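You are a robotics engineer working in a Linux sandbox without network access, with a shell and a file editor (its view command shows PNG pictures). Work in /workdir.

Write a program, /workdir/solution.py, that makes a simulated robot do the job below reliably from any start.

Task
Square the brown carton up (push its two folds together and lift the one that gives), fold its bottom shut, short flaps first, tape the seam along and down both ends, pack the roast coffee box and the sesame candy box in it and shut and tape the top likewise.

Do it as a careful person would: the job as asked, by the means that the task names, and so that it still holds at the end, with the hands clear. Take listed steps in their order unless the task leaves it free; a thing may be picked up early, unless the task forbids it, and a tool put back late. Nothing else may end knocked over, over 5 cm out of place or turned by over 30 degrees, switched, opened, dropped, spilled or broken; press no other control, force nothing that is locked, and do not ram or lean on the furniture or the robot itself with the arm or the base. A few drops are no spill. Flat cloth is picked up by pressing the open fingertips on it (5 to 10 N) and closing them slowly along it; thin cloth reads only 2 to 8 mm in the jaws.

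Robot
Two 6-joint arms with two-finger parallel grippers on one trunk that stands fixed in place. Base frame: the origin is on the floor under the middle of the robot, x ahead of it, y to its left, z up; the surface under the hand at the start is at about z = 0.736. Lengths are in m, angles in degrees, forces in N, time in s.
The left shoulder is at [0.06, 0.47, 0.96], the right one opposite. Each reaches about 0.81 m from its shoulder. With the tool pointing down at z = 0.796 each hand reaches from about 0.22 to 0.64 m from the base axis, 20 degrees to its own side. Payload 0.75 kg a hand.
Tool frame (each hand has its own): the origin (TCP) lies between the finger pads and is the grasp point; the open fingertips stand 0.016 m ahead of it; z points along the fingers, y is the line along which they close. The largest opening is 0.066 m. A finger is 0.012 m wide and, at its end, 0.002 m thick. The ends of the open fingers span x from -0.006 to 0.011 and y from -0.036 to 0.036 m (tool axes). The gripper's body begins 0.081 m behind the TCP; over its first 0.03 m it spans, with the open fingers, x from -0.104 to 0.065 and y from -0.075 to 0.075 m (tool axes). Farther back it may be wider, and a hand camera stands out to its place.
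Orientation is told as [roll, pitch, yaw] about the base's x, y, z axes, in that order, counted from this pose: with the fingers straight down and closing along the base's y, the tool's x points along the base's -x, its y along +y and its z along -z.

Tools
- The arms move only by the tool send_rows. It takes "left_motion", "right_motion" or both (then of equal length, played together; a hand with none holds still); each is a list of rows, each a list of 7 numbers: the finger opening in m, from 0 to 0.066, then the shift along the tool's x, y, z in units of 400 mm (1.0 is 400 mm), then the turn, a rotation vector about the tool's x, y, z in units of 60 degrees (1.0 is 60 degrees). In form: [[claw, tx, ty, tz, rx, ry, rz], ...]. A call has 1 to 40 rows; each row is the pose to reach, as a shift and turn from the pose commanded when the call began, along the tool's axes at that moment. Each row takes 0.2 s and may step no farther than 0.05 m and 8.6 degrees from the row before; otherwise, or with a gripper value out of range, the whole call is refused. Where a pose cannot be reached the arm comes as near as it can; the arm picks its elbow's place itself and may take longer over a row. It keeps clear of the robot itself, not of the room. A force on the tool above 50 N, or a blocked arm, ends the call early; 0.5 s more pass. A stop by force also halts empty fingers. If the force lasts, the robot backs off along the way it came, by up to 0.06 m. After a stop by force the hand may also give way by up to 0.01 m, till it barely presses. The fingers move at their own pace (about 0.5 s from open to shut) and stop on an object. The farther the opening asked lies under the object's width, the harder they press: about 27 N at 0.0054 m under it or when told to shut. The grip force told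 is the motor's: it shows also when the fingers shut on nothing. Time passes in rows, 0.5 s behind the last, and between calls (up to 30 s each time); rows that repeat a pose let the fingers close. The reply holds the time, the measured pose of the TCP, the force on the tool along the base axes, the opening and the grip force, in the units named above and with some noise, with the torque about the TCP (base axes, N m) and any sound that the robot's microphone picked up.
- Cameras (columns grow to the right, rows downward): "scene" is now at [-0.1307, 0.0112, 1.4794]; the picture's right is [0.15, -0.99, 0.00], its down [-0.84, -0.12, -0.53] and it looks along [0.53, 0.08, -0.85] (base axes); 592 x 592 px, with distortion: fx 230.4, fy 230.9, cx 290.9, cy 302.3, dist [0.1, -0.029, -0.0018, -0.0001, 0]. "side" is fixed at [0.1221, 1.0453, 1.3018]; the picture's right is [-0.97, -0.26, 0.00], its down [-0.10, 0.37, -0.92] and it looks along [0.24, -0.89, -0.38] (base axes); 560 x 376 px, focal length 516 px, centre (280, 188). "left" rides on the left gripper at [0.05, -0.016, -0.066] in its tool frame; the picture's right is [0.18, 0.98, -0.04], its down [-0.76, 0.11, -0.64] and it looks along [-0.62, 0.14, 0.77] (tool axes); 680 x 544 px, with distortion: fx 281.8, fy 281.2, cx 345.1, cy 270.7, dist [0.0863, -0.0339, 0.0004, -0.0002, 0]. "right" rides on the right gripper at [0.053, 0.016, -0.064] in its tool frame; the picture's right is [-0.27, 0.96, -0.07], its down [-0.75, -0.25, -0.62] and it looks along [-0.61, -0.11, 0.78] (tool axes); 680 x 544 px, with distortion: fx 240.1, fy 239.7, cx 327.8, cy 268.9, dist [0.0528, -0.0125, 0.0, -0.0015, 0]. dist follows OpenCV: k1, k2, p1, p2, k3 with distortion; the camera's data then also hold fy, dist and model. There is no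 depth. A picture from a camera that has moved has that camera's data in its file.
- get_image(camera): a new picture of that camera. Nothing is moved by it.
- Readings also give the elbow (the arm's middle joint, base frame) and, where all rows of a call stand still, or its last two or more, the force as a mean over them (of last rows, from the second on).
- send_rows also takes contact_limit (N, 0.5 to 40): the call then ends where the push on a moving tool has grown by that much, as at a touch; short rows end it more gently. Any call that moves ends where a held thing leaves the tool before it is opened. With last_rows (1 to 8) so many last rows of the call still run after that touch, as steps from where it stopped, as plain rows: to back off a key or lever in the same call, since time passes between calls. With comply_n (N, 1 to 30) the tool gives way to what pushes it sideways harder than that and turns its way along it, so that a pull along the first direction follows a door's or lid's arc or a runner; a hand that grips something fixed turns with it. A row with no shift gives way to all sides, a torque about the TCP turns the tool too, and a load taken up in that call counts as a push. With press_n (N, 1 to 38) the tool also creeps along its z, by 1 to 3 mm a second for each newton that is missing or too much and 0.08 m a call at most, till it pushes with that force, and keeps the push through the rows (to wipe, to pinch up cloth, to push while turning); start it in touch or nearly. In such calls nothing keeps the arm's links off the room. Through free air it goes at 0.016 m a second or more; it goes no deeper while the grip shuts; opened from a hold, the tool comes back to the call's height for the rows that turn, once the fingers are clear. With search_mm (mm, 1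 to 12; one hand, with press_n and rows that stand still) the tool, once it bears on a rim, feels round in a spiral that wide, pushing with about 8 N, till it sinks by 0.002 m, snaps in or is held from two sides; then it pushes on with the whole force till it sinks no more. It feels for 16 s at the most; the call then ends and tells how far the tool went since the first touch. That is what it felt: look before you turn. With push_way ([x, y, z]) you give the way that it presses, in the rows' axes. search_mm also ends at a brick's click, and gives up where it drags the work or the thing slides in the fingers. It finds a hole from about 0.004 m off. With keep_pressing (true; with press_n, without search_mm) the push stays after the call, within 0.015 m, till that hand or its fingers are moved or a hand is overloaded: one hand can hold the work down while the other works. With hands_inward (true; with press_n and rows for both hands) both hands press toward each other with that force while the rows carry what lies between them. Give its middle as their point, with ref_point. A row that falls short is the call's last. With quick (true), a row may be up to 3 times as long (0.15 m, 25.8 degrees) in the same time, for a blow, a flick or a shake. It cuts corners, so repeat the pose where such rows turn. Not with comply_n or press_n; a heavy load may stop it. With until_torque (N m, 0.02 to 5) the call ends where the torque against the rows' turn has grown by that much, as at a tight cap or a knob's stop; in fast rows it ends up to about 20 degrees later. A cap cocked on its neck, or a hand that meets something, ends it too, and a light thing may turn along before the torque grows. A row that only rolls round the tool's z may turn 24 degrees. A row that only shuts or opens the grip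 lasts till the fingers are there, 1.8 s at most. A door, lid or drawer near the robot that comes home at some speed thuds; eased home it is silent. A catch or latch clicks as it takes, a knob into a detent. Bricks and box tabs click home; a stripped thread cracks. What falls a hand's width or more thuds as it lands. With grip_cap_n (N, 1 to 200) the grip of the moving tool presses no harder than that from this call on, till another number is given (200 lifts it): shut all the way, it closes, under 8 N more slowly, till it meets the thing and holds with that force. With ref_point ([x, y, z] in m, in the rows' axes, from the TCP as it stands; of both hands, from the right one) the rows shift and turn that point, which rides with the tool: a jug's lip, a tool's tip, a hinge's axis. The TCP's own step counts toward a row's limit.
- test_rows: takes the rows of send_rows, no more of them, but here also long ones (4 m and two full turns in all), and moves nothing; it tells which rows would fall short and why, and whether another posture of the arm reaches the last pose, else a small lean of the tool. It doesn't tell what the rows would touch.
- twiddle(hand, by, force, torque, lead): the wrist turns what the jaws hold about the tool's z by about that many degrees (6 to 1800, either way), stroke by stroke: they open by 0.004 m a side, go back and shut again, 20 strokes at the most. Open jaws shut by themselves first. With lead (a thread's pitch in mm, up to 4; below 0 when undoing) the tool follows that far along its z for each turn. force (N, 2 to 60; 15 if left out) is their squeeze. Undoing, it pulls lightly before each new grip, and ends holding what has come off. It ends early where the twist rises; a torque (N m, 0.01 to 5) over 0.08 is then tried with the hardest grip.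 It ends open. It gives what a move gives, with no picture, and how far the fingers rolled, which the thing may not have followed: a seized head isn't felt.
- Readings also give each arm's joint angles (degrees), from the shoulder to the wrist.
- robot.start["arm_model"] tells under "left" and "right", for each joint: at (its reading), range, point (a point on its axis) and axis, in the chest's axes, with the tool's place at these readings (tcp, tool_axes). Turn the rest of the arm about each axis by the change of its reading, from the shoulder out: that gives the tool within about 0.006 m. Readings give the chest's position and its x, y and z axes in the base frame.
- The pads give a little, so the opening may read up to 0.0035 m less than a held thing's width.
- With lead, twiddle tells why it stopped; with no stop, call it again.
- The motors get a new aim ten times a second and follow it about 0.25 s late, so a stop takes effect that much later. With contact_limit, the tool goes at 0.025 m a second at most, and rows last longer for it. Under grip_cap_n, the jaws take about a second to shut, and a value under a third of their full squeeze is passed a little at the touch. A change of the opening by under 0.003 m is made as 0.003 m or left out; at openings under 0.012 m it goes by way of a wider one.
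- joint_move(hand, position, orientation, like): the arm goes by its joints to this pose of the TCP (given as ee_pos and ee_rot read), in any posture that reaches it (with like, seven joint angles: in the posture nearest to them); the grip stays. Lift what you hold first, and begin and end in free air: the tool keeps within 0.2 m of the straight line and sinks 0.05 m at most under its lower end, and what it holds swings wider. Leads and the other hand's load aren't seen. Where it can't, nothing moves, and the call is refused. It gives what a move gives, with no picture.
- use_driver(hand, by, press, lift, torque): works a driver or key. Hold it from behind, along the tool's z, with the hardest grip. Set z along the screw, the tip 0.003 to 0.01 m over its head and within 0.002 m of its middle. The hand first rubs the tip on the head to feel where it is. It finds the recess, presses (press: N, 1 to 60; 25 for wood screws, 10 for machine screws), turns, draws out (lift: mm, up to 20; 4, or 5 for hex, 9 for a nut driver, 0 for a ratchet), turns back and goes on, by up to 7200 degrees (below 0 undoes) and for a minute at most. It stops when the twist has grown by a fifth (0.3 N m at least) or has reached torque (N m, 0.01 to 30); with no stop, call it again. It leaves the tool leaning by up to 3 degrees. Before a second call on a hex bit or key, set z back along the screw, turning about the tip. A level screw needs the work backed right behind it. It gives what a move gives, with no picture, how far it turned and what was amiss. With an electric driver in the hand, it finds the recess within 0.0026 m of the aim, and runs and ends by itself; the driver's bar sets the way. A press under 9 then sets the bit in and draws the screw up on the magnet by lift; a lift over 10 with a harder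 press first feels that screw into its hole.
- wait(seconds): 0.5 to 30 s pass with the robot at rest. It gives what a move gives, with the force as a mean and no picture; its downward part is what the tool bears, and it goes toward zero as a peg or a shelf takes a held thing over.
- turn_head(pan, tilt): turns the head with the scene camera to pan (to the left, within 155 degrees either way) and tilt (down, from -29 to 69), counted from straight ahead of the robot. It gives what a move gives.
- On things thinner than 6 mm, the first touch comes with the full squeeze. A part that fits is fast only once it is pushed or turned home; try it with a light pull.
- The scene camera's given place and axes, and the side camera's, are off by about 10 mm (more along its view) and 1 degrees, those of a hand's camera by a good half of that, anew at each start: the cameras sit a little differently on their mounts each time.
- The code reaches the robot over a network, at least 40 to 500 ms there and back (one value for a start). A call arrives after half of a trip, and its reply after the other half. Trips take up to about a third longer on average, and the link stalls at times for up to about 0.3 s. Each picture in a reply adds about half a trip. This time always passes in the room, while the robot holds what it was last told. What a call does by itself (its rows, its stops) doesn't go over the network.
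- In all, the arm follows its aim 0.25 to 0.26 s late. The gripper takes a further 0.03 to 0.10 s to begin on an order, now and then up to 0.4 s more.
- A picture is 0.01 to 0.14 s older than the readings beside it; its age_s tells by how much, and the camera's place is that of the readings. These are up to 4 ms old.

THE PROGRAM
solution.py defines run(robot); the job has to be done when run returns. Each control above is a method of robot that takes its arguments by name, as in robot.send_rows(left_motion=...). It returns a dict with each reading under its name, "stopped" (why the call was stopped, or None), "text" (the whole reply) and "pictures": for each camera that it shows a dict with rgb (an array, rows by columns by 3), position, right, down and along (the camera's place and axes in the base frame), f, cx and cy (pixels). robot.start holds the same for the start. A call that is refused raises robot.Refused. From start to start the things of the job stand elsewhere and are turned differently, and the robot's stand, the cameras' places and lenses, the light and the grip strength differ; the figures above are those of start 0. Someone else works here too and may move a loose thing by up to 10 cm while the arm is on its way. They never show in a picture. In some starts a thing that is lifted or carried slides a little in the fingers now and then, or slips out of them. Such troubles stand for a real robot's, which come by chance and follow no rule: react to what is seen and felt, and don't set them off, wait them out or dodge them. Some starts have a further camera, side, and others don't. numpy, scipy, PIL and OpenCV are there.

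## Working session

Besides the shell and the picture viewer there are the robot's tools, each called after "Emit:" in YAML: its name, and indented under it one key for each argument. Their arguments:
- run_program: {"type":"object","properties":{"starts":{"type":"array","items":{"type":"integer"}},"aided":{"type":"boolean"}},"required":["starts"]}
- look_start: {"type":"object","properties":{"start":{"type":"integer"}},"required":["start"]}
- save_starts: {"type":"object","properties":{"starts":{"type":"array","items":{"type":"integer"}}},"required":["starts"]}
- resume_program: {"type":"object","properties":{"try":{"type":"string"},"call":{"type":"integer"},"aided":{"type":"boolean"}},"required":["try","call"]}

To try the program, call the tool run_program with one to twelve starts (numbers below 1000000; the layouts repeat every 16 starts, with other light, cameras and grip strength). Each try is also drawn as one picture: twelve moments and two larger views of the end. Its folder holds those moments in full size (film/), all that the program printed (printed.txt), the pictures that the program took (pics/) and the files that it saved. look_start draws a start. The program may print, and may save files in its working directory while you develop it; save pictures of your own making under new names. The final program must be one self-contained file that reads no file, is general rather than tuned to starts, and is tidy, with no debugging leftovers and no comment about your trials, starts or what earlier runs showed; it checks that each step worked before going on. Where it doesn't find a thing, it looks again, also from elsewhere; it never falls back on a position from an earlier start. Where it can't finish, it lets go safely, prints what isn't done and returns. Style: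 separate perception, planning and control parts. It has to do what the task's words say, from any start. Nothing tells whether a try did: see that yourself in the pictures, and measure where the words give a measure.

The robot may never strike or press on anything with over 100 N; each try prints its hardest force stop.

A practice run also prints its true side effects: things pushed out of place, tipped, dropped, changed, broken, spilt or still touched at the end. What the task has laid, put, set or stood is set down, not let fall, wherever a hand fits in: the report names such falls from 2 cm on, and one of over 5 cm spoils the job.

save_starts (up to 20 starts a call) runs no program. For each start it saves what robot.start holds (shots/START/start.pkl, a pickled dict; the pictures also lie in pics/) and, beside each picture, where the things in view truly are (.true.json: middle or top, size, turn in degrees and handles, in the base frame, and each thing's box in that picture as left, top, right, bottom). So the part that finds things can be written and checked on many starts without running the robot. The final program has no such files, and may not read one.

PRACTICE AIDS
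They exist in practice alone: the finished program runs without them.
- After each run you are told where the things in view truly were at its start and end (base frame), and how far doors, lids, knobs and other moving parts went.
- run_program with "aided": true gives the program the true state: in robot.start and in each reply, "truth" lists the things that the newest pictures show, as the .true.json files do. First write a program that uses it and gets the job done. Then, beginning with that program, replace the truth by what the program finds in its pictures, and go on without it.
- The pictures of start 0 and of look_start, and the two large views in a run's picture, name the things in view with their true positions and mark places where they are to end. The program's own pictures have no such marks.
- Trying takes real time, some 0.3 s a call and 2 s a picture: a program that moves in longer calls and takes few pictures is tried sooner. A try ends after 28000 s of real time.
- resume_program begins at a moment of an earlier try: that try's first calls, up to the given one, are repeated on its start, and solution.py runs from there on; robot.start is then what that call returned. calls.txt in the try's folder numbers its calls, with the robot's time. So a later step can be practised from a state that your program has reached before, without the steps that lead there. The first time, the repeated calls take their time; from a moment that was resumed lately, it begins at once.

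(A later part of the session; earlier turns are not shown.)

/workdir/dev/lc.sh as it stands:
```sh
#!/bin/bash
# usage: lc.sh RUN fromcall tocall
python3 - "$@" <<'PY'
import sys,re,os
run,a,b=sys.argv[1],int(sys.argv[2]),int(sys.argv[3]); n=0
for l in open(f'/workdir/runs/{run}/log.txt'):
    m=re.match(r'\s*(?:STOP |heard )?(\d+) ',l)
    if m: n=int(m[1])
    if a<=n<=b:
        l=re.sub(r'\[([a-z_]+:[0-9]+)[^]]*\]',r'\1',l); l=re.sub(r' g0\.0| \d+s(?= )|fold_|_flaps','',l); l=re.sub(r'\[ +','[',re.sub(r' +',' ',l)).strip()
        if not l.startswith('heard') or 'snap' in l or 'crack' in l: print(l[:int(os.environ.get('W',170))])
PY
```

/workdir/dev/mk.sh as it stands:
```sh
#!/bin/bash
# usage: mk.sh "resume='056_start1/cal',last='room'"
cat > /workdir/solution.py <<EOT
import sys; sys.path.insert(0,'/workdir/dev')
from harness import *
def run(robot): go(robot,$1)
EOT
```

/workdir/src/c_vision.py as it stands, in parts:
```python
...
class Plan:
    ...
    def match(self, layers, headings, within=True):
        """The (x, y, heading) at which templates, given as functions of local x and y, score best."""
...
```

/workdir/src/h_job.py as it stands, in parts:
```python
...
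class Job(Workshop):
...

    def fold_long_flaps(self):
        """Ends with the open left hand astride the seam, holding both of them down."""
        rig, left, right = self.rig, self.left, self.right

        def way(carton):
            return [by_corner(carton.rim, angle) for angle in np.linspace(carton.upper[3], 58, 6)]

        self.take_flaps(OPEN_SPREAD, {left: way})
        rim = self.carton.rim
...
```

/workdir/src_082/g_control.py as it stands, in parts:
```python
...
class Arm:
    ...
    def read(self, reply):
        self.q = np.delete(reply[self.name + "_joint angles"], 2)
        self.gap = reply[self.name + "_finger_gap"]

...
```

```bash
cd /workdir; for s in 35 37 38 42 43 45; do echo "== $s"; grep -E "see_carton" runs/083_start$s/log.txt | grep -E "fold|check_seal" | sed -E 's/see_carton \[([a-z_]+):[0-9]+<?([a-z_]*)[^]]*\]/\2/; s/ 0\.[78][0-9 ]*\]/]/; s/tilt0//; s/err.*//; s/ +/ /g; s/fold_//; s/_flaps//' | awk '{printf "%s; ", $0}' | sed -E 's/\[ ?-?[0-9]+ -?[0-9]+ -?[0-9]+ -?[0-9]+\] //g'; echo; done
```

```text
== 35
186 splay [ 0.398 -0.02 ] h-26.1 c91 ; 197 fold [ 0.398 -0.059 ] h-24.9 c90 ; 201 short [ 0.398 -0.059 ] h-24.7 c90 ; 235 long [ 0.402 -0.062 ] h-27.4 c89 ; 250 fold [ 0.405 -0.063 ] h-26.3 c88 ; 269 fold [ 0.408 -0.066 ] h-26.9 c86 ; 327 tape [ 0.407 -0.069 ] h-26.7 c86 ; 457 splay [0.397 0.057] h-25.1 c92 ; 465 fold [ 0.396 -0.058 ] h-24.6 c91 ; 469 short [ 0.397 -0.059 ] h-24.7 c92 ; 503 long [ 0.401 -0.068 ] h-25.5 c92 ; 518 fold [ 0.406 -0.071 ] h-25.5 c92 ; 537 fold [ 0.407 -0.071 ] h-25.6 c92 ; 597 tape [ 0.407 -0.072 ] h-25.6 c92 ; 
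== 37
203 splay [ 0.385 -0.021 ] h-24.2 c88 ; 214 fold [ 0.384 -0.061 ] h-24.5 c87 ; 218 short [ 0.382 -0.06 ] h-24.1 c87 ; 252 long [ 0.387 -0.067 ] h-27.1 c87 ; 267 fold [ 0.399 -0.067 ] h-27.6 c89 ; 286 fold [ 0.417 -0.08 ] h-43.5 c87 ; 366 tape [ 0.41 -0.072 ] h-32.8 c86 ; 472 splay [0.389 0.055] h-23.8 c91 ; 480 fold [ 0.381 -0.06 ] h-24.9 c91 ; 484 short [ 0.382 -0.059 ] h-25.0 c91 ; 518 long [ 0.387 -0.064 ] h-25.7 c91 ; 533 fold [ 0.4 -0.065 ] h-25.9 c92 ; 552 fold [ 0.413 -0.076 ] h-39.4 c92 ; 609 tape [ 0.417 -0.08 ] h-38.5 c92 ; 
== 38
203 splay [ 0.385 -0.022 ] h-26.1 c91 ; 214 fold [ 0.385 -0.059 ] h-25.1 c90 ; 218 short [ 0.384 -0.057 ] h-24.5 c90 ; 252 long [ 0.388 -0.057 ] h-28.6 c87 ; 267 fold [ 0.392 -0.058 ] h-28.5 c87 ; 286 fold [ 0.399 -0.068 ] h-37.6 c86 ; 342 tape [ 0.401 -0.069 ] h-36.0 c86 ; 449 splay [0.384 0.056] h-23.7 c90 ; 457 fold [ 0.384 -0.061 ] h-25.3 c91 ; 461 short [ 0.385 -0.06 ] h-25.0 c92 ; 495 long [ 0.389 -0.065 ] h-26.2 c91 ; 510 fold [ 0.398 -0.07 ] h-27.0 c92 ; 529 fold [ 0.403 -0.074 ] h-32.0 c92 ; 587 tape [ 0.403 -0.076 ] h-31.7 c92 ; 
== 42
249 splay [ 0.385 -0.022 ] h-25.0 c90 ; 260 fold [ 0.386 -0.059 ] h-24.8 c89 ; 264 short [ 0.385 -0.059 ] h-24.7 c89 ; 298 long [ 0.39 -0.06 ] h-25.2 c87 ; 313 fold [ 0.394 -0.056 ] h-25.9 c87 ; 332 fold [ 0.398 -0.057 ] h-25.8 c88 ; 392 tape [ 0.397 -0.058 ] h-25.7 c90 ; 498 splay [0.385 0.058] h-25.8 c91 ; 506 fold [ 0.384 -0.059 ] h-25.0 c91 ; 510 short [ 0.385 -0.059 ] h-25.1 c92 ; 544 long [ 0.388 -0.064 ] h-24.9 c91 ; 559 fold [ 0.389 -0.062 ] h-26.3 c92 ; 578 fold [ 0.39 -0.062 ] h-26.1 c91 ; 638 tape [ 0.39 -0.062 ] h-26.0 c91 ; 
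== 43
202 splay [ 0.384 -0.021 ] h-26.0 c89 ; 213 fold [ 0.385 -0.062 ] h-24.6 c89 ; 217 short [ 0.385 -0.06 ] h-24.1 c89 ; 251 long [ 0.391 -0.065 ] h-26.8 c88 ; 266 fold [ 0.402 -0.067 ] h-26.0 c89 ; 285 fold [ 0.411 -0.079 ] h-41.9 c87 ; 349 tape [ 0.401 -0.072 ] h-35.0 c87 ; 479 splay [0.386 0.057] h-24.4 c91 ; 487 fold [ 0.383 -0.063 ] h-24.8 c91 ; 491 short [ 0.384 -0.062 ] h-24.6 c91 ; 525 long [ 0.396 -0.065 ] h-27.2 c91 ; 540 fold [ 0.403 -0.071 ] h-27.0 c92 ; 559 fold [ 0.408 -0.08 ] h-35.0 c92 ; 617 tape [ 0.409 -0.082 ] h-35.0 c92 ; 
== 45
202 splay [ 0.382 -0.025 ] h-23.7 c88 ; 213 fold [ 0.389 -0.059 ] h-25.1 c87 ; 217 short [ 0.386 -0.06 ] h-25.4 c87 ; 251 long [ 0.385 -0.064 ] h-27.3 c87 ; 266 fold [ 0.384 -0.063 ] h-26.3 c86 ; 285 fold [ 0.387 -0.064 ] h-26.7 c85 ; 342 tape [ 0.385 -0.066 ] h-26.8 c86 ; 449 splay [0.384 0.058] h-24.8 c92 ; 457 fold [ 0.383 -0.057 ] h-24.7 c91 ; 461 short [ 0.383 -0.057 ] h-24.8 c92 ; 495 long [ 0.383 -0.063 ] h-24.9 c91 ; 510 fold [ 0.386 -0.06 ] h-25.2 c91 ; 529 fold [ 0.387 -0.06 ] h-25.4 c91 ; 714 tape [ 0.39 -0.064 ] h-25.5 c92 ; 
```

```bash
cd /workdir; W=150 dev/lc.sh 083_start37 252 286 | sed 's/fold_long_flaps//'
```

```text
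252 see_carton take:389 [0.387 -0.067 0.871] h-27.1 tilt0 c87 [96 96 -46 -10] err [-1 -1 1][3 -4 1][0 -3 2][2 -2 2] | bbf=-11 btf=0 bw=90 fbf=-47 ftf=
253 take:392 l [310 77 1017] lag[0 0 -2] F[-3 4 -1] g45.4
254 take:392 l [338 57 989] lag[0 1 -2] F[-2 4 0] g45.4
255 pinch:380 l [340 56 990] lag[-2 2 -2] F[-3 4 0] g2.3
256 long:472 l [308 -4 960] lag[-1 1 -3] F[0 8 0] g2.5
257 long:474 l [309 -4 961] lag[-5 -3 -11] F[1 -3 3] g14.2
258 long:474 l [305 -13 953] lag[-3 0 -8] F[2 -2 6] g25.0
259 long:474 l [303 -16 942] lag[-3 -1 -3] F[1 -4 4] g30.6
260 long:474 l [297 -18 944] lag[5 4 -8] F[2 -3 7] g29.9
261 long:474 l [300 -15 946] lag[3 3 -9] F[0 -4 7] g29.5
262 long:476 l [300 -15 946] lag[3 3 -9] F[-1 0 10] g29.2
263 long:478 r [367 -137 1025] lag[1 1 1] F[2 2 -2] g40.3
264 long:479 l [327 0 942] lag[1 0 -1] F[-2 3 5]
265 long:480 l [326 1 941] lag[1 0 -1] F[1 -2 24]
267 see_carton long:482 [0.399 -0.067 0.871] h-27.6 tilt0 c89 [90 87 -44 93] err [-4 -1 1][-2 -2 2][1 -3 1][-2 -2 2] | bbf=90 btf=1 bw=89 fbf=-47 ftf=
268 swing:121 r [323 -232 962] lag[0 3 1] F[1 0 2]
269 long:486 r [344 -191 967] lag[0 1 -2] F[-3 -4 1]
270 long:486 r [357 -170 978] lag[-2 2 3] F[-5 -5 -1]
271 long:486 r [363 -150 984] lag[1 0 1] F[-4 -5 1]
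272 long:486 r [374 -131 984] lag[0 -1 -2] F[-4 -5 0]
273 long:486 r [387 -115 978] lag[-3 1 -3] F[-4 -6 2]
274 long:486 r [393 -102 970] lag[-3 -2 -6] F[-3 -4 5]
275 long:486 r [396 -95 956] lag[-3 -3 -8] F[0 0 8]
276 long:486 r [385 -101 936] lag[5 -2 0] F[2 3 12]
277 long:488 r [385 -101 937] lag[5 -3 0] F[0 3 11]
278 long:489 l [327 -2 942] lag[1 2 -2] F[0 2 0]
279 long:490 l [334 -3 954] lag[6 4 -2] F[-5 4 2]
280 long:491 l [343 -31 951] lag[-4 -5 1] F[-2 10 3] g65.9
281 long:492 l [343 -32 942] lag[-4 -4 -1] F[0 2 8] g65.7
282 long:493 l [343 -33 942] lag[-3 -2 -2] F[2 -2 29] g65.7 | r [394 -105 941] lag[-4 1 -5] F[1 0 -2]
283 long:494 r [367 -174 1029] lag[1 0 1] F[0 2 -3]
284 swing:121 r [355 -551 1118] lag[2 -2 0] F[1 1 -3]
286 see_carton long:496 [0.417 -0.08 0.871] h-43.5 tilt0 c87 [90 90 90 90] err [2 1 1][4 0 2][4 -1 1][2 -1 2] | bbf=90 btf=-1 bw=93 fbf=90 ftf=2 lbf=9
done fold: call 287 t=520
== tape
```

```bash
cd /workdir/dev; sed -n 1,16p ../src/a_geometry.py; grep -n "class Failure" -A8 ../src/*.py | cut -d: -f2- | cut -d- -f2-; grep -n "^done" ../runs/083_start37/log.txt ../runs/083_start32/log.txt ../runs/083_start43/log.txt ../runs/083_start38/log.txt ../runs/083_start36/log.txt| sed 's/.*start//; s/.log.txt:[0-9]*:done//; s/ t=.*//; s/: call//' | tr '\n' ' '; cd ..; dev/mk.sh "resume='083_start37/square',last='tape',watch=['fold_long_flaps','lay_strip']"
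```

```text
import re
from contextlib import suppress
from copy import copy
from dataclasses import dataclass, replace
from itertools import product, takewhile

import cv2
import numpy as np
from scipy.ndimage import gaussian_filter1d, map_coordinates
from scipy.optimize import least_squares
from scipy.spatial.transform import Rotation

# ----------------------------------------------------------------------------
# Geometry: poses are 4x4 matrices, lengths in metres, angles in degrees
# ----------------------------------------------------------------------------

127:class Failure(Exception):
128-    """A step of the job could not be done."""
129-
130-

132-    """The robot ended a move early."""
133-
134-
135-# ----------------------------------------------------------------------------
37 cal 60 37 places 67 37 room1 86 37 room 121 37 open 163 37 stand 180 37 square 197 37 fold 287 37 tape 369 37 turn 390 37 splay 408 37 coffee 437 37 candy 466 37 fold2 553 37 tape2 612 37 park 632 32 cal 60 32 places 67 32 room1 86 43 cal 60 43 places 67 43 room1 102 43 room 121 43 open 162 43 stand 179 43 square 196 43 fold 286 43 tape 352 43 turn 373 43 splay 391 43 coffee 420 43 candy 473 43 fold2 560 43 tape2 620 43 park 625 38 cal 60 38 places 67 38 room1 86 38 room 119 38 open 163 38 stand 180 38 square 197 38 fold 287 38 tape 345 38 turn 366 38 splay 385 38 coffee 414 38 candy 443 38 fold2 530 38 tape2 590 38 park 595 36 cal 60 36 places 67 36 room1 86 36 room 150 36 open 191 36 stand 208 36 square 225 36 fold 318 
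```

Emit:
resume_program:
  try: "083_start37"
  call: 197
  aided: true

```text
start 37: the program ran to its end; ended at 696 s after 233 calls; force stops 0; side effects: none; picture: runs/085_start37/film.png
truly, at the start (base frame, m): brown carton middle [0.44, -0.086, 0.748], turned -125.0 degrees; roast coffee box middle [0.331, 0.27, 0.776], turned -89.0 degrees; brown carton inside top [0.403, -0.06, 0.824], turned -125.0 degrees; sesame candy box middle [0.546, 0.15, 0.766], turned -33.0 degrees; brown carton back bottom flap middle [0.281, -0.157, 0.757], turned to 0.0 degrees (shut 90.0, open 0.0); brown carton back wall middle [0.354, -0.208, 0.757], turned to 178.0 degrees (shut 90.0, open 0.0); brown carton right bottom flap middle [0.264, -0.188, 0.75], turned to -0.0 degrees (shut 90.0, open 0.0); brown carton front bottom flap middle [0.367, -0.035, 0.748], turned to 0.0 degrees (shut 90.0, open 0.0); brown carton left bottom flap middle [0.391, -0.008, 0.754], turned to 0.0 degrees (shut 90.0, open 0.0); brown carton left wall middle [0.46, -0.057, 0.754], turned to 2.0 degrees (shut 90.0, open 0.0); brown carton back top flap middle [0.426, -0.259, 0.757], turned to 0.0 degrees (shut 90.0, open 0.0); brown carton front top flap middle [0.513, -0.137, 0.748], turned to 0.0 degrees (shut 90.0, open 0.0); brown carton left top flap middle [0.53, -0.106, 0.754], turned to 0.0 degrees (shut 90.0, open 0.0); red tape gun middle [0.414, -0.434, 0.775], turned -5.0 degrees
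truly, at the end (base frame, m): brown carton middle [0.367, -0.13, 0.872], turned -33.0 degrees; roast coffee box middle [0.527, 0.528, 0.776], turned 7.0 degrees; brown carton inside top [0.408, -0.066, 0.917], turned -33.0 degrees; sesame candy box middle [0.36, 0.423, 0.766], turned -10.0 degrees; red tape gun middle [0.436, -0.44, 0.775], turned -11.0 degrees; brown carton back bottom flap middle [0.435, -0.037, 0.923], turned to 90.3 degrees (shut 90.0, open 0.0); brown carton left bottom flap middle [0.348, -0.029, 0.919], turned to 90.0 degrees (shut 90.0, open 0.0); brown carton back wall middle [0.455, -0.005, 0.872], turned to 92.5 degrees (shut 90.0, open 0.0); brown carton left wall middle [0.317, -0.007, 0.872], turned to 87.5 degrees (shut 90.0, open 0.0); brown carton front bottom flap middle [0.387, -0.098, 0.923], turned to 90.3 degrees (shut 90.0, open 0.0); brown carton right bottom flap middle [0.474, -0.106, 0.919], turned to 90.0 degrees (shut 90.0, open 0.0); brown carton back top flap middle [0.455, -0.005, 0.784], turned to -0.1 degrees (shut 90.0, open 0.0); brown carton left top flap middle [0.317, -0.007, 0.788], turned to -0.0 degrees (shut 90.0, open 0.0); brown carton right wall middle [0.505, -0.128, 0.872], turned to 87.5 degrees (shut 90.0, open 0.0); brown carton front top flap middle [0.367, -0.13, 0.784], turned to 0.0 degrees (shut 90.0, open 0.0); brown carton right top flap middle [0.505, -0.128, 0.788], turned to -0.0 degrees (shut 90.0, open 0.0)
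truly, parts that move: brown carton back bottom flap turns from 90 (shut) to 0 (open) degrees: 0 at the start, -25.2 to 90.8 on the way, 90.3 at the end; brown carton back wall turns from 90 (shut) to 0 (open) degrees: 178 at the start, 45 to 178 on the way, 92.5 at the end; brown carton right bottom flap turns from 90 (shut) to 0 (open) degrees: -0 at the start, -0.5 to 104.2 on the way, 90 at the end; brown carton front bottom flap turns from 90 (shut) to 0 (open) degrees: 0 at the start, -83.2 to 90.3 on the way, 90.3 at the end; brown carton left bottom flap turns from 90 (shut) to 0 (open) degrees: 0 at the start, -5 to 108.7 on the way, 90 at the end; brown carton left wall turns from 90 (shut) to 0 (open) degrees: 2 at the start, 2 to 135 on the way, 87.5 at the end; brown carton back top flap turns from 90 (shut) to 0 (open) degrees: 0 at the start, -1.3 to 3.1 on the way, -0.1 at the end; brown carton front top flap turns from 90 (shut) to 0 (open) degrees: 0 at the start, -0.2 to 1.8 on the way, 0 at the end
resumed dq [np.float64(0.0), np.float64(0.0)]
reached tape 430 696.2
```

```bash
cd /workdir; cat > dev/wl.py <<'EOF'
"""compact watch log: call, line, hands, true carton middle & yaw"""
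import sys,re,numpy as np
L=open(f'/workdir/runs/{sys.argv[1]}/log.txt').read().split('\n'); pat=sys.argv[2]; keys=sys.argv[3:]
for a,b in zip(L,L[1:]):
    m=re.match(r' +\(array\(\[ *(-?\d+), *(-?\d+), *(\d+)\]\), (\S+), (\S+)\)(.*)',b)
    if m and re.search(pat,a):
        x,y,z,h,t=map(float,m.groups()[:5]); h=(h+90)%180-90; r=np.radians(h)
        a=re.sub(r' +',' ',re.sub(r'\d+s \[[a-z_]+:(\d+)[^]]*\]',r'L\1',a)).replace('[ ','[');  a=re.sub(r' g\d+\.\d','',a)
        print(a,'=>',round(x-77*np.sin(r)),round(y+77*np.cos(r)),f'h{h:.0f} t{t:.0f}',*[w for w in m[6].split() if w.split('=')[0] in keys],*[re.sub(' +',' ',w) for w in re.findall(r'true\[.*',m[6])])
EOF
python3 dev/wl.py 085_start37 'fold_long|lay_strip' bbf fbf
```

```text
 253 L392 l [312 79 1018] lag[-1 0 -2] F[-2 5 -2] => 388 -63 h-27 t90 bbf=-12 fbf=-47
 255 L392 l [339 57 988] lag[0 1 -1] F[-2 4 0] => 388 -63 h-27 t90 bbf=-12 fbf=-47
 257 L380 l [341 58 989] lag[-1 1 -2] F[-2 4 0] => 389 -64 h-27 t90 bbf=-10 fbf=-47
 259 L472 l [311 -2 960] lag[-2 -1 -3] F[-1 7 1] => 391 -65 h-26 t90 bbf=56 fbf=-47
 261 L474 l [311 -4 960] lag[-5 -3 -10] F[1 -4 3] => 392 -66 h-25 t90 bbf=50 fbf=-47
 263 L474 l [307 -14 953] lag[-3 0 -8] F[1 -4 4] => 392 -66 h-25 t90 bbf=65 fbf=-47
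 265 L474 l [304 -17 943] lag[-2 -1 -4] F[2 -4 4] => 393 -66 h-25 t90 bbf=84 fbf=-47
 267 L474 l [299 -18 944] lag[4 3 -8] F[0 -2 7] => 392 -67 h-24 t90 bbf=91 fbf=-47
 269 L474 l [302 -15 947] lag[2 2 -9] F[0 -2 6] => 392 -67 h-24 t90 bbf=91 fbf=-47
 271 L476 l [303 -14 946] lag[2 2 -8] F[0 1 10] => 392 -67 h-24 t90 bbf=91 fbf=-47
 273 L478 r [368 -137 1023] lag[1 1 3] F[1 2 -2] => 394 -67 h-24 t90 bbf=90 fbf=-47
 275 L479 l [328 0 942] lag[2 0 -2] F[-2 3 4] => 405 -65 h-26 t90 bbf=90 fbf=-47
 277 L480 l [329 1 941] lag[0 -1 -1] F[1 -3 25] => 405 -64 h-26 t90 bbf=90 fbf=-47
 281 L121 r [331 -234 962] lag[1 2 2] F[1 -1 1] => 405 -64 h-26 t90 bbf=90 fbf=-47
 283 L486 r [351 -192 966] lag[0 1 -1] F[-3 -3 1] => 405 -64 h-26 t90 bbf=90 fbf=-46
 285 L486 r [364 -171 979] lag[-2 2 2] F[-4 -4 -1] => 406 -62 h-25 t90 bbf=90 fbf=-22
 287 L486 r [370 -150 984] lag[1 -1 1] F[-3 -7 -1] => 411 -57 h-23 t90 bbf=90 fbf=-6
 289 L486 r [381 -132 983] lag[-1 -1 -2] F[-4 -6 1] => 412 -56 h-22 t90 bbf=90 fbf=12
 291 L486 r [391 -115 978] lag[-2 0 -3] F[-4 -6 2] => 415 -55 h-22 t90 bbf=90 fbf=30
 293 L486 r [397 -102 970] lag[-2 -2 -6] F[-3 -4 4] => 414 -54 h-21 t90 bbf=90 fbf=49
 295 L486 r [400 -94 957] lag[-2 -4 -9] F[0 -1 8] => 414 -55 h-22 t90 bbf=90 fbf=68
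 297 L486 r [389 -100 937] lag[6 -4 0] F[2 4 11] => 403 -65 h-26 t90 bbf=90 fbf=90
 299 L488 r [389 -100 937] lag[6 -4 0] F[1 4 11] => 403 -66 h-26 t90 bbf=90 fbf=90
 301 L489 l [330 -2 943] lag[-1 2 -3] F[1 0 1] => 406 -68 h-27 t90 bbf=89 fbf=90
 303 L490 l [337 -4 952] lag[5 2 1] F[-5 4 2] => 407 -68 h-27 t90 bbf=80 fbf=90
 305 L491 l [347 -32 951] lag[-4 -5 2] F[-3 8 2] => 416 -75 h-41 t90 bbf=81 fbf=90
 307 L492 l [347 -33 942] lag[-4 -4 -1] F[-1 2 8] => 417 -75 h-41 t90 bbf=90 fbf=90
 309 L493 l [346 -35 942] lag[-4 -2 -1] F[3 -4 30] | r [399 -104 943] lag[-4 0 -6] F[-2 -1 -2] => 416 -79 h-42 t90 bbf=90 fbf=90
 311 L494 r [373 -174 1029] lag[1 -1 1] F[0 0 -3] => 416 -79 h-42 t90 bbf=90 fbf=90
 313 L121 r [355 -550 1119] lag[2 -2 0] F[-1 1 -3] => 416 -79 h-42 t90 bbf=90 fbf=90
 354 L588 r [504 -240 1078] lag[0 2 7] F[-5 -2 -6] nose[144 -83 -26] => 400 -68 h-36 t90 bbf=90 fbf=90 true[141 -84 -25]
 356 L588 r [546 -169 1064] lag[-1 -1 -2] F[-7 -3 -6] nose[142 2 -41] => 400 -68 h-36 t90 bbf=90 fbf=90 true[140 -1 -41]
 358 L583 r [535 -164 1061] lag[0 2 1] F[9 3 -3] nose[128 -2 -44] => 400 -68 h-36 t90 bbf=90 fbf=90 true[127 -5 -45]
 360 L583 r [533 -164 1060] lag[1 2 2] F[10 -2 -5] nose[125 -2 -44] => 400 -68 h-36 t90 bbf=90 fbf=90 true[126 -4 -45]
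 362 L583 r [519 -150 1096] lag[0 -1 0] F[7 -3 -6] nose[125 2 -12] => 400 -68 h-36 t90 bbf=90 fbf=90 true[127 -1 -13]
 364 L583 r [517 -149 1103] lag[-2 0 1] F[7 -2 -8] nose[124 1 -5] => 400 -68 h-36 t90 bbf=90 fbf=90 true[126 -3 -6]
 366 L583 r [516 -148 1111] lag[-1 -1 -4] F[6 -3 -5] nose[123 3 3] => 400 -68 h-36 t90 bbf=90 fbf=90 true[121 2 6]
 368 L583 r [513 -144 1118] lag[3 -4 -9] F[4 -3 -4] nose[117 5 10] => 400 -68 h-36 t90 bbf=90 fbf=90 true[102 8 13]
 370 L583 r [496 -125 1121] lag[20 -24 -8] F[-2 -2 -7] nose[86 12 14] => 400 -68 h-36 t90 bbf=90 fbf=90 true[88 9 14]
 372 L583 r [490 -125 1122] lag[14 -15 -9] F[6 3 3] nose[82 9 14] => 400 -68 h-36 t90 bbf=90 fbf=90 true[83 5 13]
 374 L583 r [482 -121 1122] lag[11 -12 -2] F[4 2 1] nose[74 3 15] => 400 -68 h-36 t90 bbf=90 fbf=90 true[74 1 13]
 376 L583 r [464 -112 1122] lag[3 -3 -2] F[6 2 6] nose[56 1 14] => 400 -68 h-36 t90 bbf=90 fbf=90 true[57 -2 13]
 378 L583 r [433 -91 1122] lag[1 -1 -3] F[5 1 9] nose[18 2 15] => 400 -68 h-36 t90 bbf=90 fbf=90 true[20 -2 13]
 380 L610 l [343 -38 946] lag[1 3 -5] F[0 2 -2] => 400 -67 h-36 t90 bbf=90 fbf=90 true[17 -1 13]
 382 L611 l [342 -38 971] lag[2 3 0] F[0 0 -3] => 400 -67 h-36 t90 bbf=90 fbf=90 true[17 -1 13]
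 384 L612 l [422 -2 955] lag[-3 -1 4] F[-6 4 1] => 400 -67 h-36 t90 bbf=90 fbf=90 true[17 -1 13]
 386 L613 l [422 -2 939] lag[-2 -1 -1] F[-2 4 7] => 400 -68 h-36 t90 bbf=90 fbf=90 true[17 -1 13]
 388 L614 l [422 -2 939] lag[-2 -1 0] F[3 -2 26] => 400 -68 h-36 t90 bbf=90 fbf=90 true[16 -2 13]
 390 L583 r [344 -27 1116] lag[-3 1 -1] F[-1 -6 -2] nose[-26 1 14] => 400 -68 h-36 t90 bbf=90 fbf=90 true[-27 -3 13]
 392 L583 r [254 37 1090] lag[-3 0 -2] F[1 -7 0] nose[-78 2 14] => 400 -68 h-36 t90 bbf=90 fbf=90 true[-78 -3 13]
 394 L583 r [207 69 1062] lag[-2 1 -1] F[1 -7 0] nose[-104 1 12] => 400 -68 h-36 t90 bbf=90 fbf=90 true[-105 -5 12]
 396 L583 r [203 72 1056] lag[-3 1 -8] F[1 -2 6] nose[-105 2 10] => 400 -68 h-36 t90 bbf=90 fbf=90 true[-106 -2 11]
 398 L583 r [202 74 1057] lag[-5 1 -9] F[1 -7 4] nose[-107 3 11] => 400 -68 h-36 t90 bbf=90 fbf=90 true[-106 -2 11]
 400 L583 r [201 76 1056] lag[-6 1 -8] F[2 -8 4] nose[-109 4 10] => 400 -68 h-36 t90 bbf=90 fbf=90 true[-109 -1 11]
 402 L583 r [197 78 1056] lag[-5 0 -8] F[2 -6 3] nose[-114 4 10] => 401 -68 h-36 t90 bbf=90 fbf=90 true[-129 -7 -6]
 404 L583 r [185 81 1038] lag[5 -1 10] F[0 -9 -5] nose[-130 -4 -13] => 401 -68 h-36 t90 bbf=90 fbf=90 true[-131 -11 -14]
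 406 L583 r [191 82 1020] lag[-4 0 6] F[-3 3 -2] nose[-121 0 -26] => 404 -66 h-34 t90 bbf=90 fbf=90 true[-125 -6 -31]
 408 L583 r [194 82 1011] lag[-6 1 5] F[-5 3 0] nose[-119 1 -35] => 408 -66 h-33 t90 bbf=90 fbf=90 true[-121 -5 -38]
 410 L583 r [220 61 1039] lag[-6 2 2] F[-3 10 -4] nose[-117 0 -35] => 408 -66 h-33 t90 bbf=90 fbf=90 true[-122 -5 -39]
 412 L583 r [231 54 1047] lag[-6 1 2] F[-2 9 -4] nose[-119 0 -36] => 408 -66 h-33 t90 bbf=90 fbf=90 true[-123 -6 -39]
 414 L631 r [175 43 1126] lag[-1 -1 -1] F[-1 2 -7] nose[-160 -39 41] => 408 -66 h-33 t90 bbf=90 fbf=90 true[-165 -46 37]
 416 L632 l [425 -1 941] lag[-5 -2 -3] F[0 0 -2] => 408 -66 h-33 t90 bbf=90 fbf=90 true[-164 -47 37]
 418 L633 l [418 66 1006] lag[0 0 4] F[5 -4 -1] => 408 -66 h-33 t90 bbf=90 fbf=90 true[-165 -45 37]
```

```bash
cd /workdir && wc -l src/*.py && cat dev/build.sh && cat dev/mk.sh && sed -n 1,330p src/h_job.py
```

```text
   227 src/a_geometry.py
   152 src/b_shapes.py
   412 src/c_vision.py
    51 src/d_calibration.py
   197 src/e_planning.py
   251 src/f_poses.py
   279 src/g_control.py
   799 src/h_job.py
  2368 total
#!/bin/bash
cat /workdir/src/[a-z]_*.py > /workdir/solution.py && python3 -m py_compile /workdir/solution.py && wc /workdir/solution.py
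#!/bin/bash
# usage: mk.sh "resume='056_start1/cal',last='room'"
cat > /workdir/solution.py <<EOT
import sys; sys.path.insert(0,'/workdir/dev')
from harness import *
def run(robot): go(robot,$1)
EOT


# ----------------------------------------------------------------------------
# The job
# ----------------------------------------------------------------------------

SHUT = (90, 90, 90, 90)
GENTLE_SQUEEZE, FULL_SQUEEZE = 11, 200
TRIES = 3

LYING_SPREAD = (0.02, 0.02, 0, 0, 0, 5, 6, 0, 0, 0, 0)
HANGING_SPREAD = (0.02, 0.02, 0.01, 10, 10, 10, 10, 0, 0, 0, 0)
STANDING_SPREAD = (0.025, 0.025, 0, 0, 0, 10, 8, 3, 3, 3, 3)
OPEN_SPREAD = (0.025, 0.025, 0, 0, 0, 8, 1.5, 3, 3, 8, 6)
SHUT_SPREAD = (0.025, 0.025, 0, 0, 0, 8, 1.5, 0, 0, 0, 0)


def require(condition, complaint):
    if not condition:
        raise Failure(complaint)


def close_to(a, b, distance, angle):
    return norm((a - b)[:3, 3]) < distance and norm(rotation_between(a, b)) < angle


class Workshop:
    """What is known of the bench and the things on it, and how the arms get about among them."""

    def __init__(self, robot):
        self.rig = Rig(robot)
        self.sight = Sight(self.rig)
        self.left, self.right = self.rig.arms
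        self.room = Room(BENCH_HEIGHT, *np.ones(Plan.GRID.shape))
        self.flat = self.carton = self.gun = None
        self.boxes = {}

    def things(self, *but):
        """The bulk of the things that lie on the bench, without the named ones."""
        bulks = {name: box.shape() for name, box in self.boxes.items()}
        if self.gun is not None:
            bulks["tape gun"] = gun_bulk(self.gun)
        if self.carton or self.flat is not None:
            bulks["carton"] = self.carton.shape() if self.carton else flat_bulk(self.flat)
        return [solid for name, bulk in bulks.items() if name not in but for solid in bulk]

    def views_of(self, name, *arms):
        return [view.without(self.things(name)) for view in self.sight.look(*arms)]

    def glances(self, name, arms):
        """Views in which to seek a thing: as the arms stand, then with the idle ones out of the way, then from their hands."""
        views = self.views_of(name, *arms)
        yield views
        if arms:
            yield views[1:]
            return
        idle = [arm for arm in self.rig.arms if not arm.holds and not arm.push.any()]
        self.park(*idle)
        yield self.views_of(name)
        for arm in idle:
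            for share in (0.75, 0):
                for q in self.viewpoints(arm, np.array([0.42, share * arm.model.shoulder[1], self.room.bench]), 0.33, 1):
                    self.swing(arm, q)
                    yield self.views_of(name, arm)[1:]
            self.park(arm)

    def viewpoints(self, arm, target, nearest, count):
        cuboids = self.things()
        return viewpoints(arm.model, target, (nearest, 0.38), lambda q: self.room.clearances(arm.spheres(q), cuboids).min() > 0.06, count)

    def seek(self, name, find, arms):
        for found in map(find, self.glances(name, arms)):
            if found is not None:
                return found
        raise Failure(f"the {name} is not to be seen")

    def see_flat(self, *arms):
        self.flat = self.seek("carton", lambda views: find_flat_carton(views, self.room.bench, last=self.flat), arms)
        self.carton = None
        return self.flat

    def see_carton(self, guess, spread, *arms, resting=True):
        carton = find_carton(self.views_of("carton", *arms), guess, spread, self.room.bench if resting else None)
        require(carton, "the carton does not look as it should")
        self.flat, self.carton = None, carton
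        return carton

    def see_box(self, name, *arms):
        self.boxes[name] = self.seek(name, lambda views: find_box(views, self.room, name), arms)
        return self.boxes[name]

    def see_gun(self, *arms):
        self.gun = self.seek("tape gun", lambda views: find_gun(views, self.room.bench, self.gun), arms)
        return self.gun

    def map_room(self, view, bench):
        self.room = Room(bench, *survey_bench(view, bench, self.things()))

    def survey(self, view, bench):
        """Finds the bench's extent, and what shows of the gun and the boxes, in a view in which the flat carton is known."""
        self.boxes, self.gun = {}, find_gun([view.without(flat_shape(self.flat))], bench)
        self.map_room(view, bench)
        for name in 2 * list(BOX_SIZES):
            box = find_box([view.without(self.things(name))], self.room, name)
            if box:
                self.boxes[name] = box
        self.map_room(view, bench)

    def swing(self, arm, goal, grip=None):
        """Takes an arm to these joint angles, round whatever is in the way and never turning its load over."""
        arm.ease()
        other = self.rig.other(arm)
        cuboids, others = self.things(), other.spheres(other.q)
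        least = min(0.02, elbow_room(arm.model, arm.aim_q), elbow_room(arm.model, goal)) - 0.005

        def allowed(q):
            return arm.model.tool(q)[2, :3] @ arm.cargo.top > -0.3 and elbow_room(arm.model, q) > least

        route = Router(arm.spheres, lambda spheres: self.room.clearances(spheres, cuboids, others), allowed, arm.aim_q, goal).route()
        require(route, f"the {arm.name} arm finds no way")
        self.rig.swing(arm, route, grip)

    def travel(self, arm, *poses, grip=None):
        """Takes a hand to the first pose, in a posture from which it can go on through the others."""
        path = best_path(arm.model, list(poses), arm.aim_q)
        require(path, f"the {arm.name} hand cannot reach {poses[-1][:3, 3].round(2)}")
        self.swing(arm, path[0], grip)

    def park(self, *arms):
        for arm in arms:
            self.swing(arm, PARKED)


class Job(Workshop):
    """The steps of the job. Each one looks first, and checks what it has done."""

    def __init__(self, robot):
        super().__init__(robot)
        self.places = self.gun_home = self.gun_grip = self.held_box = None
        self.gun_way_back, self.astray = np.eye(4), list(BOX_SIZES)

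    # Getting ready

    def calibrate(self):
        """Looks at the flat carton from many sides, to learn where the cameras and the fingers truly are."""
        for arm in self.rig.arms:
            self.rig.swing(arm, [PARKED], OPEN)
        for pan, tilt in ((0, 55), (15, 48), (-15, 62)):
            self.rig.call("turn_head", pan=pan, tilt=tilt)
            self.rig.wait(0.5)
            shots = [self.sight.shot()]
            scene = shots[0][2]
            self.flat = before = find_flat_carton([scene], BENCH_HEIGHT, 0.015)
            if before is not None:
                break
        else:
            raise Failure("the flat carton is not to be seen")
        self.survey(scene, before[2, 3])
        target = flat_middle(before)[:3, 3]
        for arm in self.rig.arms:
            for q in telling_views(arm.model, self.viewpoints(arm, target, 0.22, 90), target, 8):
                self.swing(arm, q)
                self.rig.wait(0.5)
                shots.append(self.sight.shot(arm))
            self.park(arm)
        require(close_to(before, self.see_flat(), 0.003, 1), "the carton was moved while it was measured")
        calibration = Calibration({arm.name: arm.told for arm in self.rig.arms}, scene.camera, before)
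        require(np.percentile(calibration.solve(shots), 25) > 0.5, "the cameras do not agree")
        self.sight.scene_camera, self.flat = calibration.scene, placed(calibration.base)
        for arm in self.rig.arms:
            arm.model = calibration.arms[arm.name]

    def choose_places(self):
        view = self.sight.look()[0]
        self.survey(view, self.flat[2, 3])
        self.see_gun()
        for name in BOX_SIZES.keys() - self.boxes.keys():
            self.see_box(name)
        self.map_room(view, self.room.bench)
        self.park(self.left, self.right)
        self.places = Places(self.room, self.right.model, self.gun)

    def make_room(self):
        """Sets the next box down beside the work place, ready for packing; the handiest one comes first."""
        name = max(self.astray, key=lambda name: max((grasp[0] for grasp in self.grasps(self.left, name, SHIFTING_GRIPS)), default=-99))
        self.set_aside(name)
        self.astray.remove(name)

    # Boxes

    def grasps(self, arm, name, grips):
        cuboids = self.things(name)
        return box_grasps(arm.model, self.boxes[name], lambda spheres: self.room.clearances(spheres, cuboids), grips)

    def take_box(self, arm, name, grips):
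        for _ in range(3):
            grasps = self.grasps(arm, name, grips)
            require(grasps, f"the {arm.name} hand cannot take the {name}")
            _, expected, grip = grasps[0]
            self.travel(arm, backed(expected.base @ grip, 0.1), expected.base @ grip, grip=OPEN)
            box = self.see_box(name, arm)
            box = replace(box, base=box.base @ turn_z(180 * (box.base[:3, 0] @ expected.base[:3, 0] < 0)))
            if close_to(box.base, expected.base, 0.015, 12):
                break
        else:
            raise Failure(f"the {name} does not stay in its place")
        grip = raised(grip, box.size[2] - expected.size[2])
        tool = box.base @ grip
        self.rig.steer(arm.to(backed(tool, 0.04)), most=2, speed=0.08)
        self.rig.reach_down(arm, tool)
        self.rig.move(arm.to(grip=0), hold=5, grip_cap_n=GENTLE_SQUEEZE)
        require(abs(arm.gap + 0.002 - box.size[1]) < 0.009, f"the fingers missed the {name}")
        self.held_box = self.boxes.pop(name), grip
        arm.cargo = Cargo(filling_spheres(box.shape(), tool), tool[2, :3], 5000 * box.size.prod())
        self.rig.move(arm.to(raised(tool, 0.04)), speed=0.06)

    def release_box(self, arm):
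        self.held_box, arm.cargo = None, arm.NOTHING
        self.rig.move(arm.to())
        self.rig.move(arm.to(grip=min(OPEN, arm.gap + 0.014)), hold=2)
        self.rig.move(arm.to(), grip_cap_n=FULL_SQUEEZE)

    def put_box(self, arm, places):
        box, grip = self.held_box

        def reachable(base):
            path = best_path(arm.model, [raised(base @ grip, 0.06), base @ grip], PARKED)
            return path and all(min(elbow_room(arm.model, q), *self.room.clearances(arm_spheres(arm.model.links(q), OPEN))) > 0.005
                                for q in path)

        base = next(filter(reachable, places), None)
        require(base is not None, f"there is no room for the {box.name}")
        self.travel(arm, raised(base @ grip, 0.04), base @ grip)
        self.rig.steer(arm.to(raised(base @ grip, 0.012), raised(base @ grip, -0.001)), most=3)
        self.release_box(arm)
        self.boxes[box.name] = replace(box, base=base)
        self.rig.move(arm.to(raised(arm.aim, 0.06), grip=OPEN))

    def set_aside(self, name):
        box = self.see_box(name)
        if not self.grasps(self.left, name, SHIFTING_GRIPS):
            self.park(self.left)
            self.take_box(self.right, name, SHIFTING_GRIPS)
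            self.put_box(self.right, relay_places(self.room, self.left.model, box, self.things()))
            self.park(self.right)
        self.take_box(self.left, name, SHIFTING_GRIPS)
        self.put_box(self.left, parking_places(self.room, self.left.model, self.places, box, self.things()))

    # Squaring the carton up

    def span(self):
        return norm(apply(self.left.pose, TIP * Z) - apply(self.right.pose, TIP * Z))

    def slide_flat(self, goal, offset):
        """Takes the flat carton between the fingertips and brings it toward a goal, close over the bench."""
        rig, start = self.rig, self.flat
        problem = {arm: arm.model for arm in rig.arms}, self.room, self.things("carton"), start, goal
        plan = sliding_plan(*problem) or pushing_plan(*problem)
        require(plan, "the hands do not get at the flat carton's edges")

        def at(stage, out, height, force=0):
            return [arm.to(raised(at_edge(edges[stage], *stance, out), height + offset), push=-force * edges[stage][:3, 1])
                    for arm, (edges, stance) in plan.items()]

        def clamped():
            return self.span() > norm(apply(self.left.aim - self.right.aim, TIP * Z)) - 0.009

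        for arm, (edges, stance) in plan.items():
            tools = [at_edge(edge, *stance, 0.008) for edge in edges]
            self.travel(arm, raised(tools[0], 0.07), *tools, grip=0)
        if not close_to(self.see_flat(), start, 0.005, 2):
            return
        for out, height in ((0.012, 0.025), (0.009, 0.008), (0.006, 0)):
            rig.steer(*at(0, out, height), most=2)
        rig.move(*at(0, -0.002, 0), speed=0.02)
        if len(plan) == 1:
            rig.move(*at(-1, 0, 0.001), speed=0.02, contact_limit=30)
            return rig.move(*at(-1, 0.012, 0.05))
        rig.move(*at(0, 0, 0, 7))
        for stage in range(4):
            rig.move(*at(stage, 0, 0.011, 7), speed=0.05)
            if not clamped():
                break
        rig.move(*at(stage, 0, 0.005, 7))
        rig.move(*at(stage, 0.015, 0.005), speed=0.04)
        rig.move(*at(stage, 0.015, 0.055))

    def lay_out(self):
        """Brings the flat carton to where both hands reach its folds."""
        goal = self.places.opening
        for offset in (0, 0, -0.001, 0, 0.001, -0.002, 0):
            if close_to(flat_middle(self.see_flat()), flat_middle(goal), 0.016, 5):
                return
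            self.slide_flat(goal, offset)
        raise Failure("the flat carton does not follow the fingers")

    def squeeze_folds(self, offset):
        """Pushes the two folds together and lifts the right one. It only gives if the fingertip is level with its hinge."""
        rig, left, right, base = self.rig, self.left, self.right, self.flat
        self.travel(left, at_left_fold(base, 0.02, 0.06), at_left_fold(base), grip=OPEN)
        self.travel(right, raised(at_right_fold(base, 2, 0.02), 0.055), at_right_fold(base, 2),
                    at_right_fold(base, 95, lean=45), grip=OPEN)
        if not close_to(self.see_flat(left, right), base, 0.015, 4):
            return False
        base, along = self.flat, self.flat[:3, 0]

        def at(out, height, force=0, corner=2):
            return (left.to(raised(at_left_fold(base, out), height), push=force * along),
                    right.to(raised(at_right_fold(base, corner, out), height + offset), push=-force * along))

        rig.move(left.to(grip=0), right.to(grip=0))
        for out, height in ((0.014, 0.02), (0.009, 0.006), (0.005, 0)):
            rig.steer(*at(out, height), most=1.5)
        rig.move(*at(-0.002, 0), speed=0.02)
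        rig.move(*at(0, 0, 7))
        rig.move(at(0, 0.015, 7)[1], speed=0.03)
        flat_span = self.span()
        for force in range(7, 26, 3):
            rig.move(*at(0, 0, force, 24), speed=0.04)
            require(self.span() > flat_span - 0.035, "the fingers slipped off a fold")
            if self.span() < flat_span - 0.006:
                return True
        rig.move(*at(0, 0.003, 7), speed=0.04)
        rig.move(*at(0.015, 0.003), speed=0.04)
        rig.move(*at(0.02, 0.05))
        return False

    def open_up(self):
        """Opens the carton until it lies square on a long wall; the right hand stays on it."""
        rig, left, right = self.rig, self.left, self.right
```

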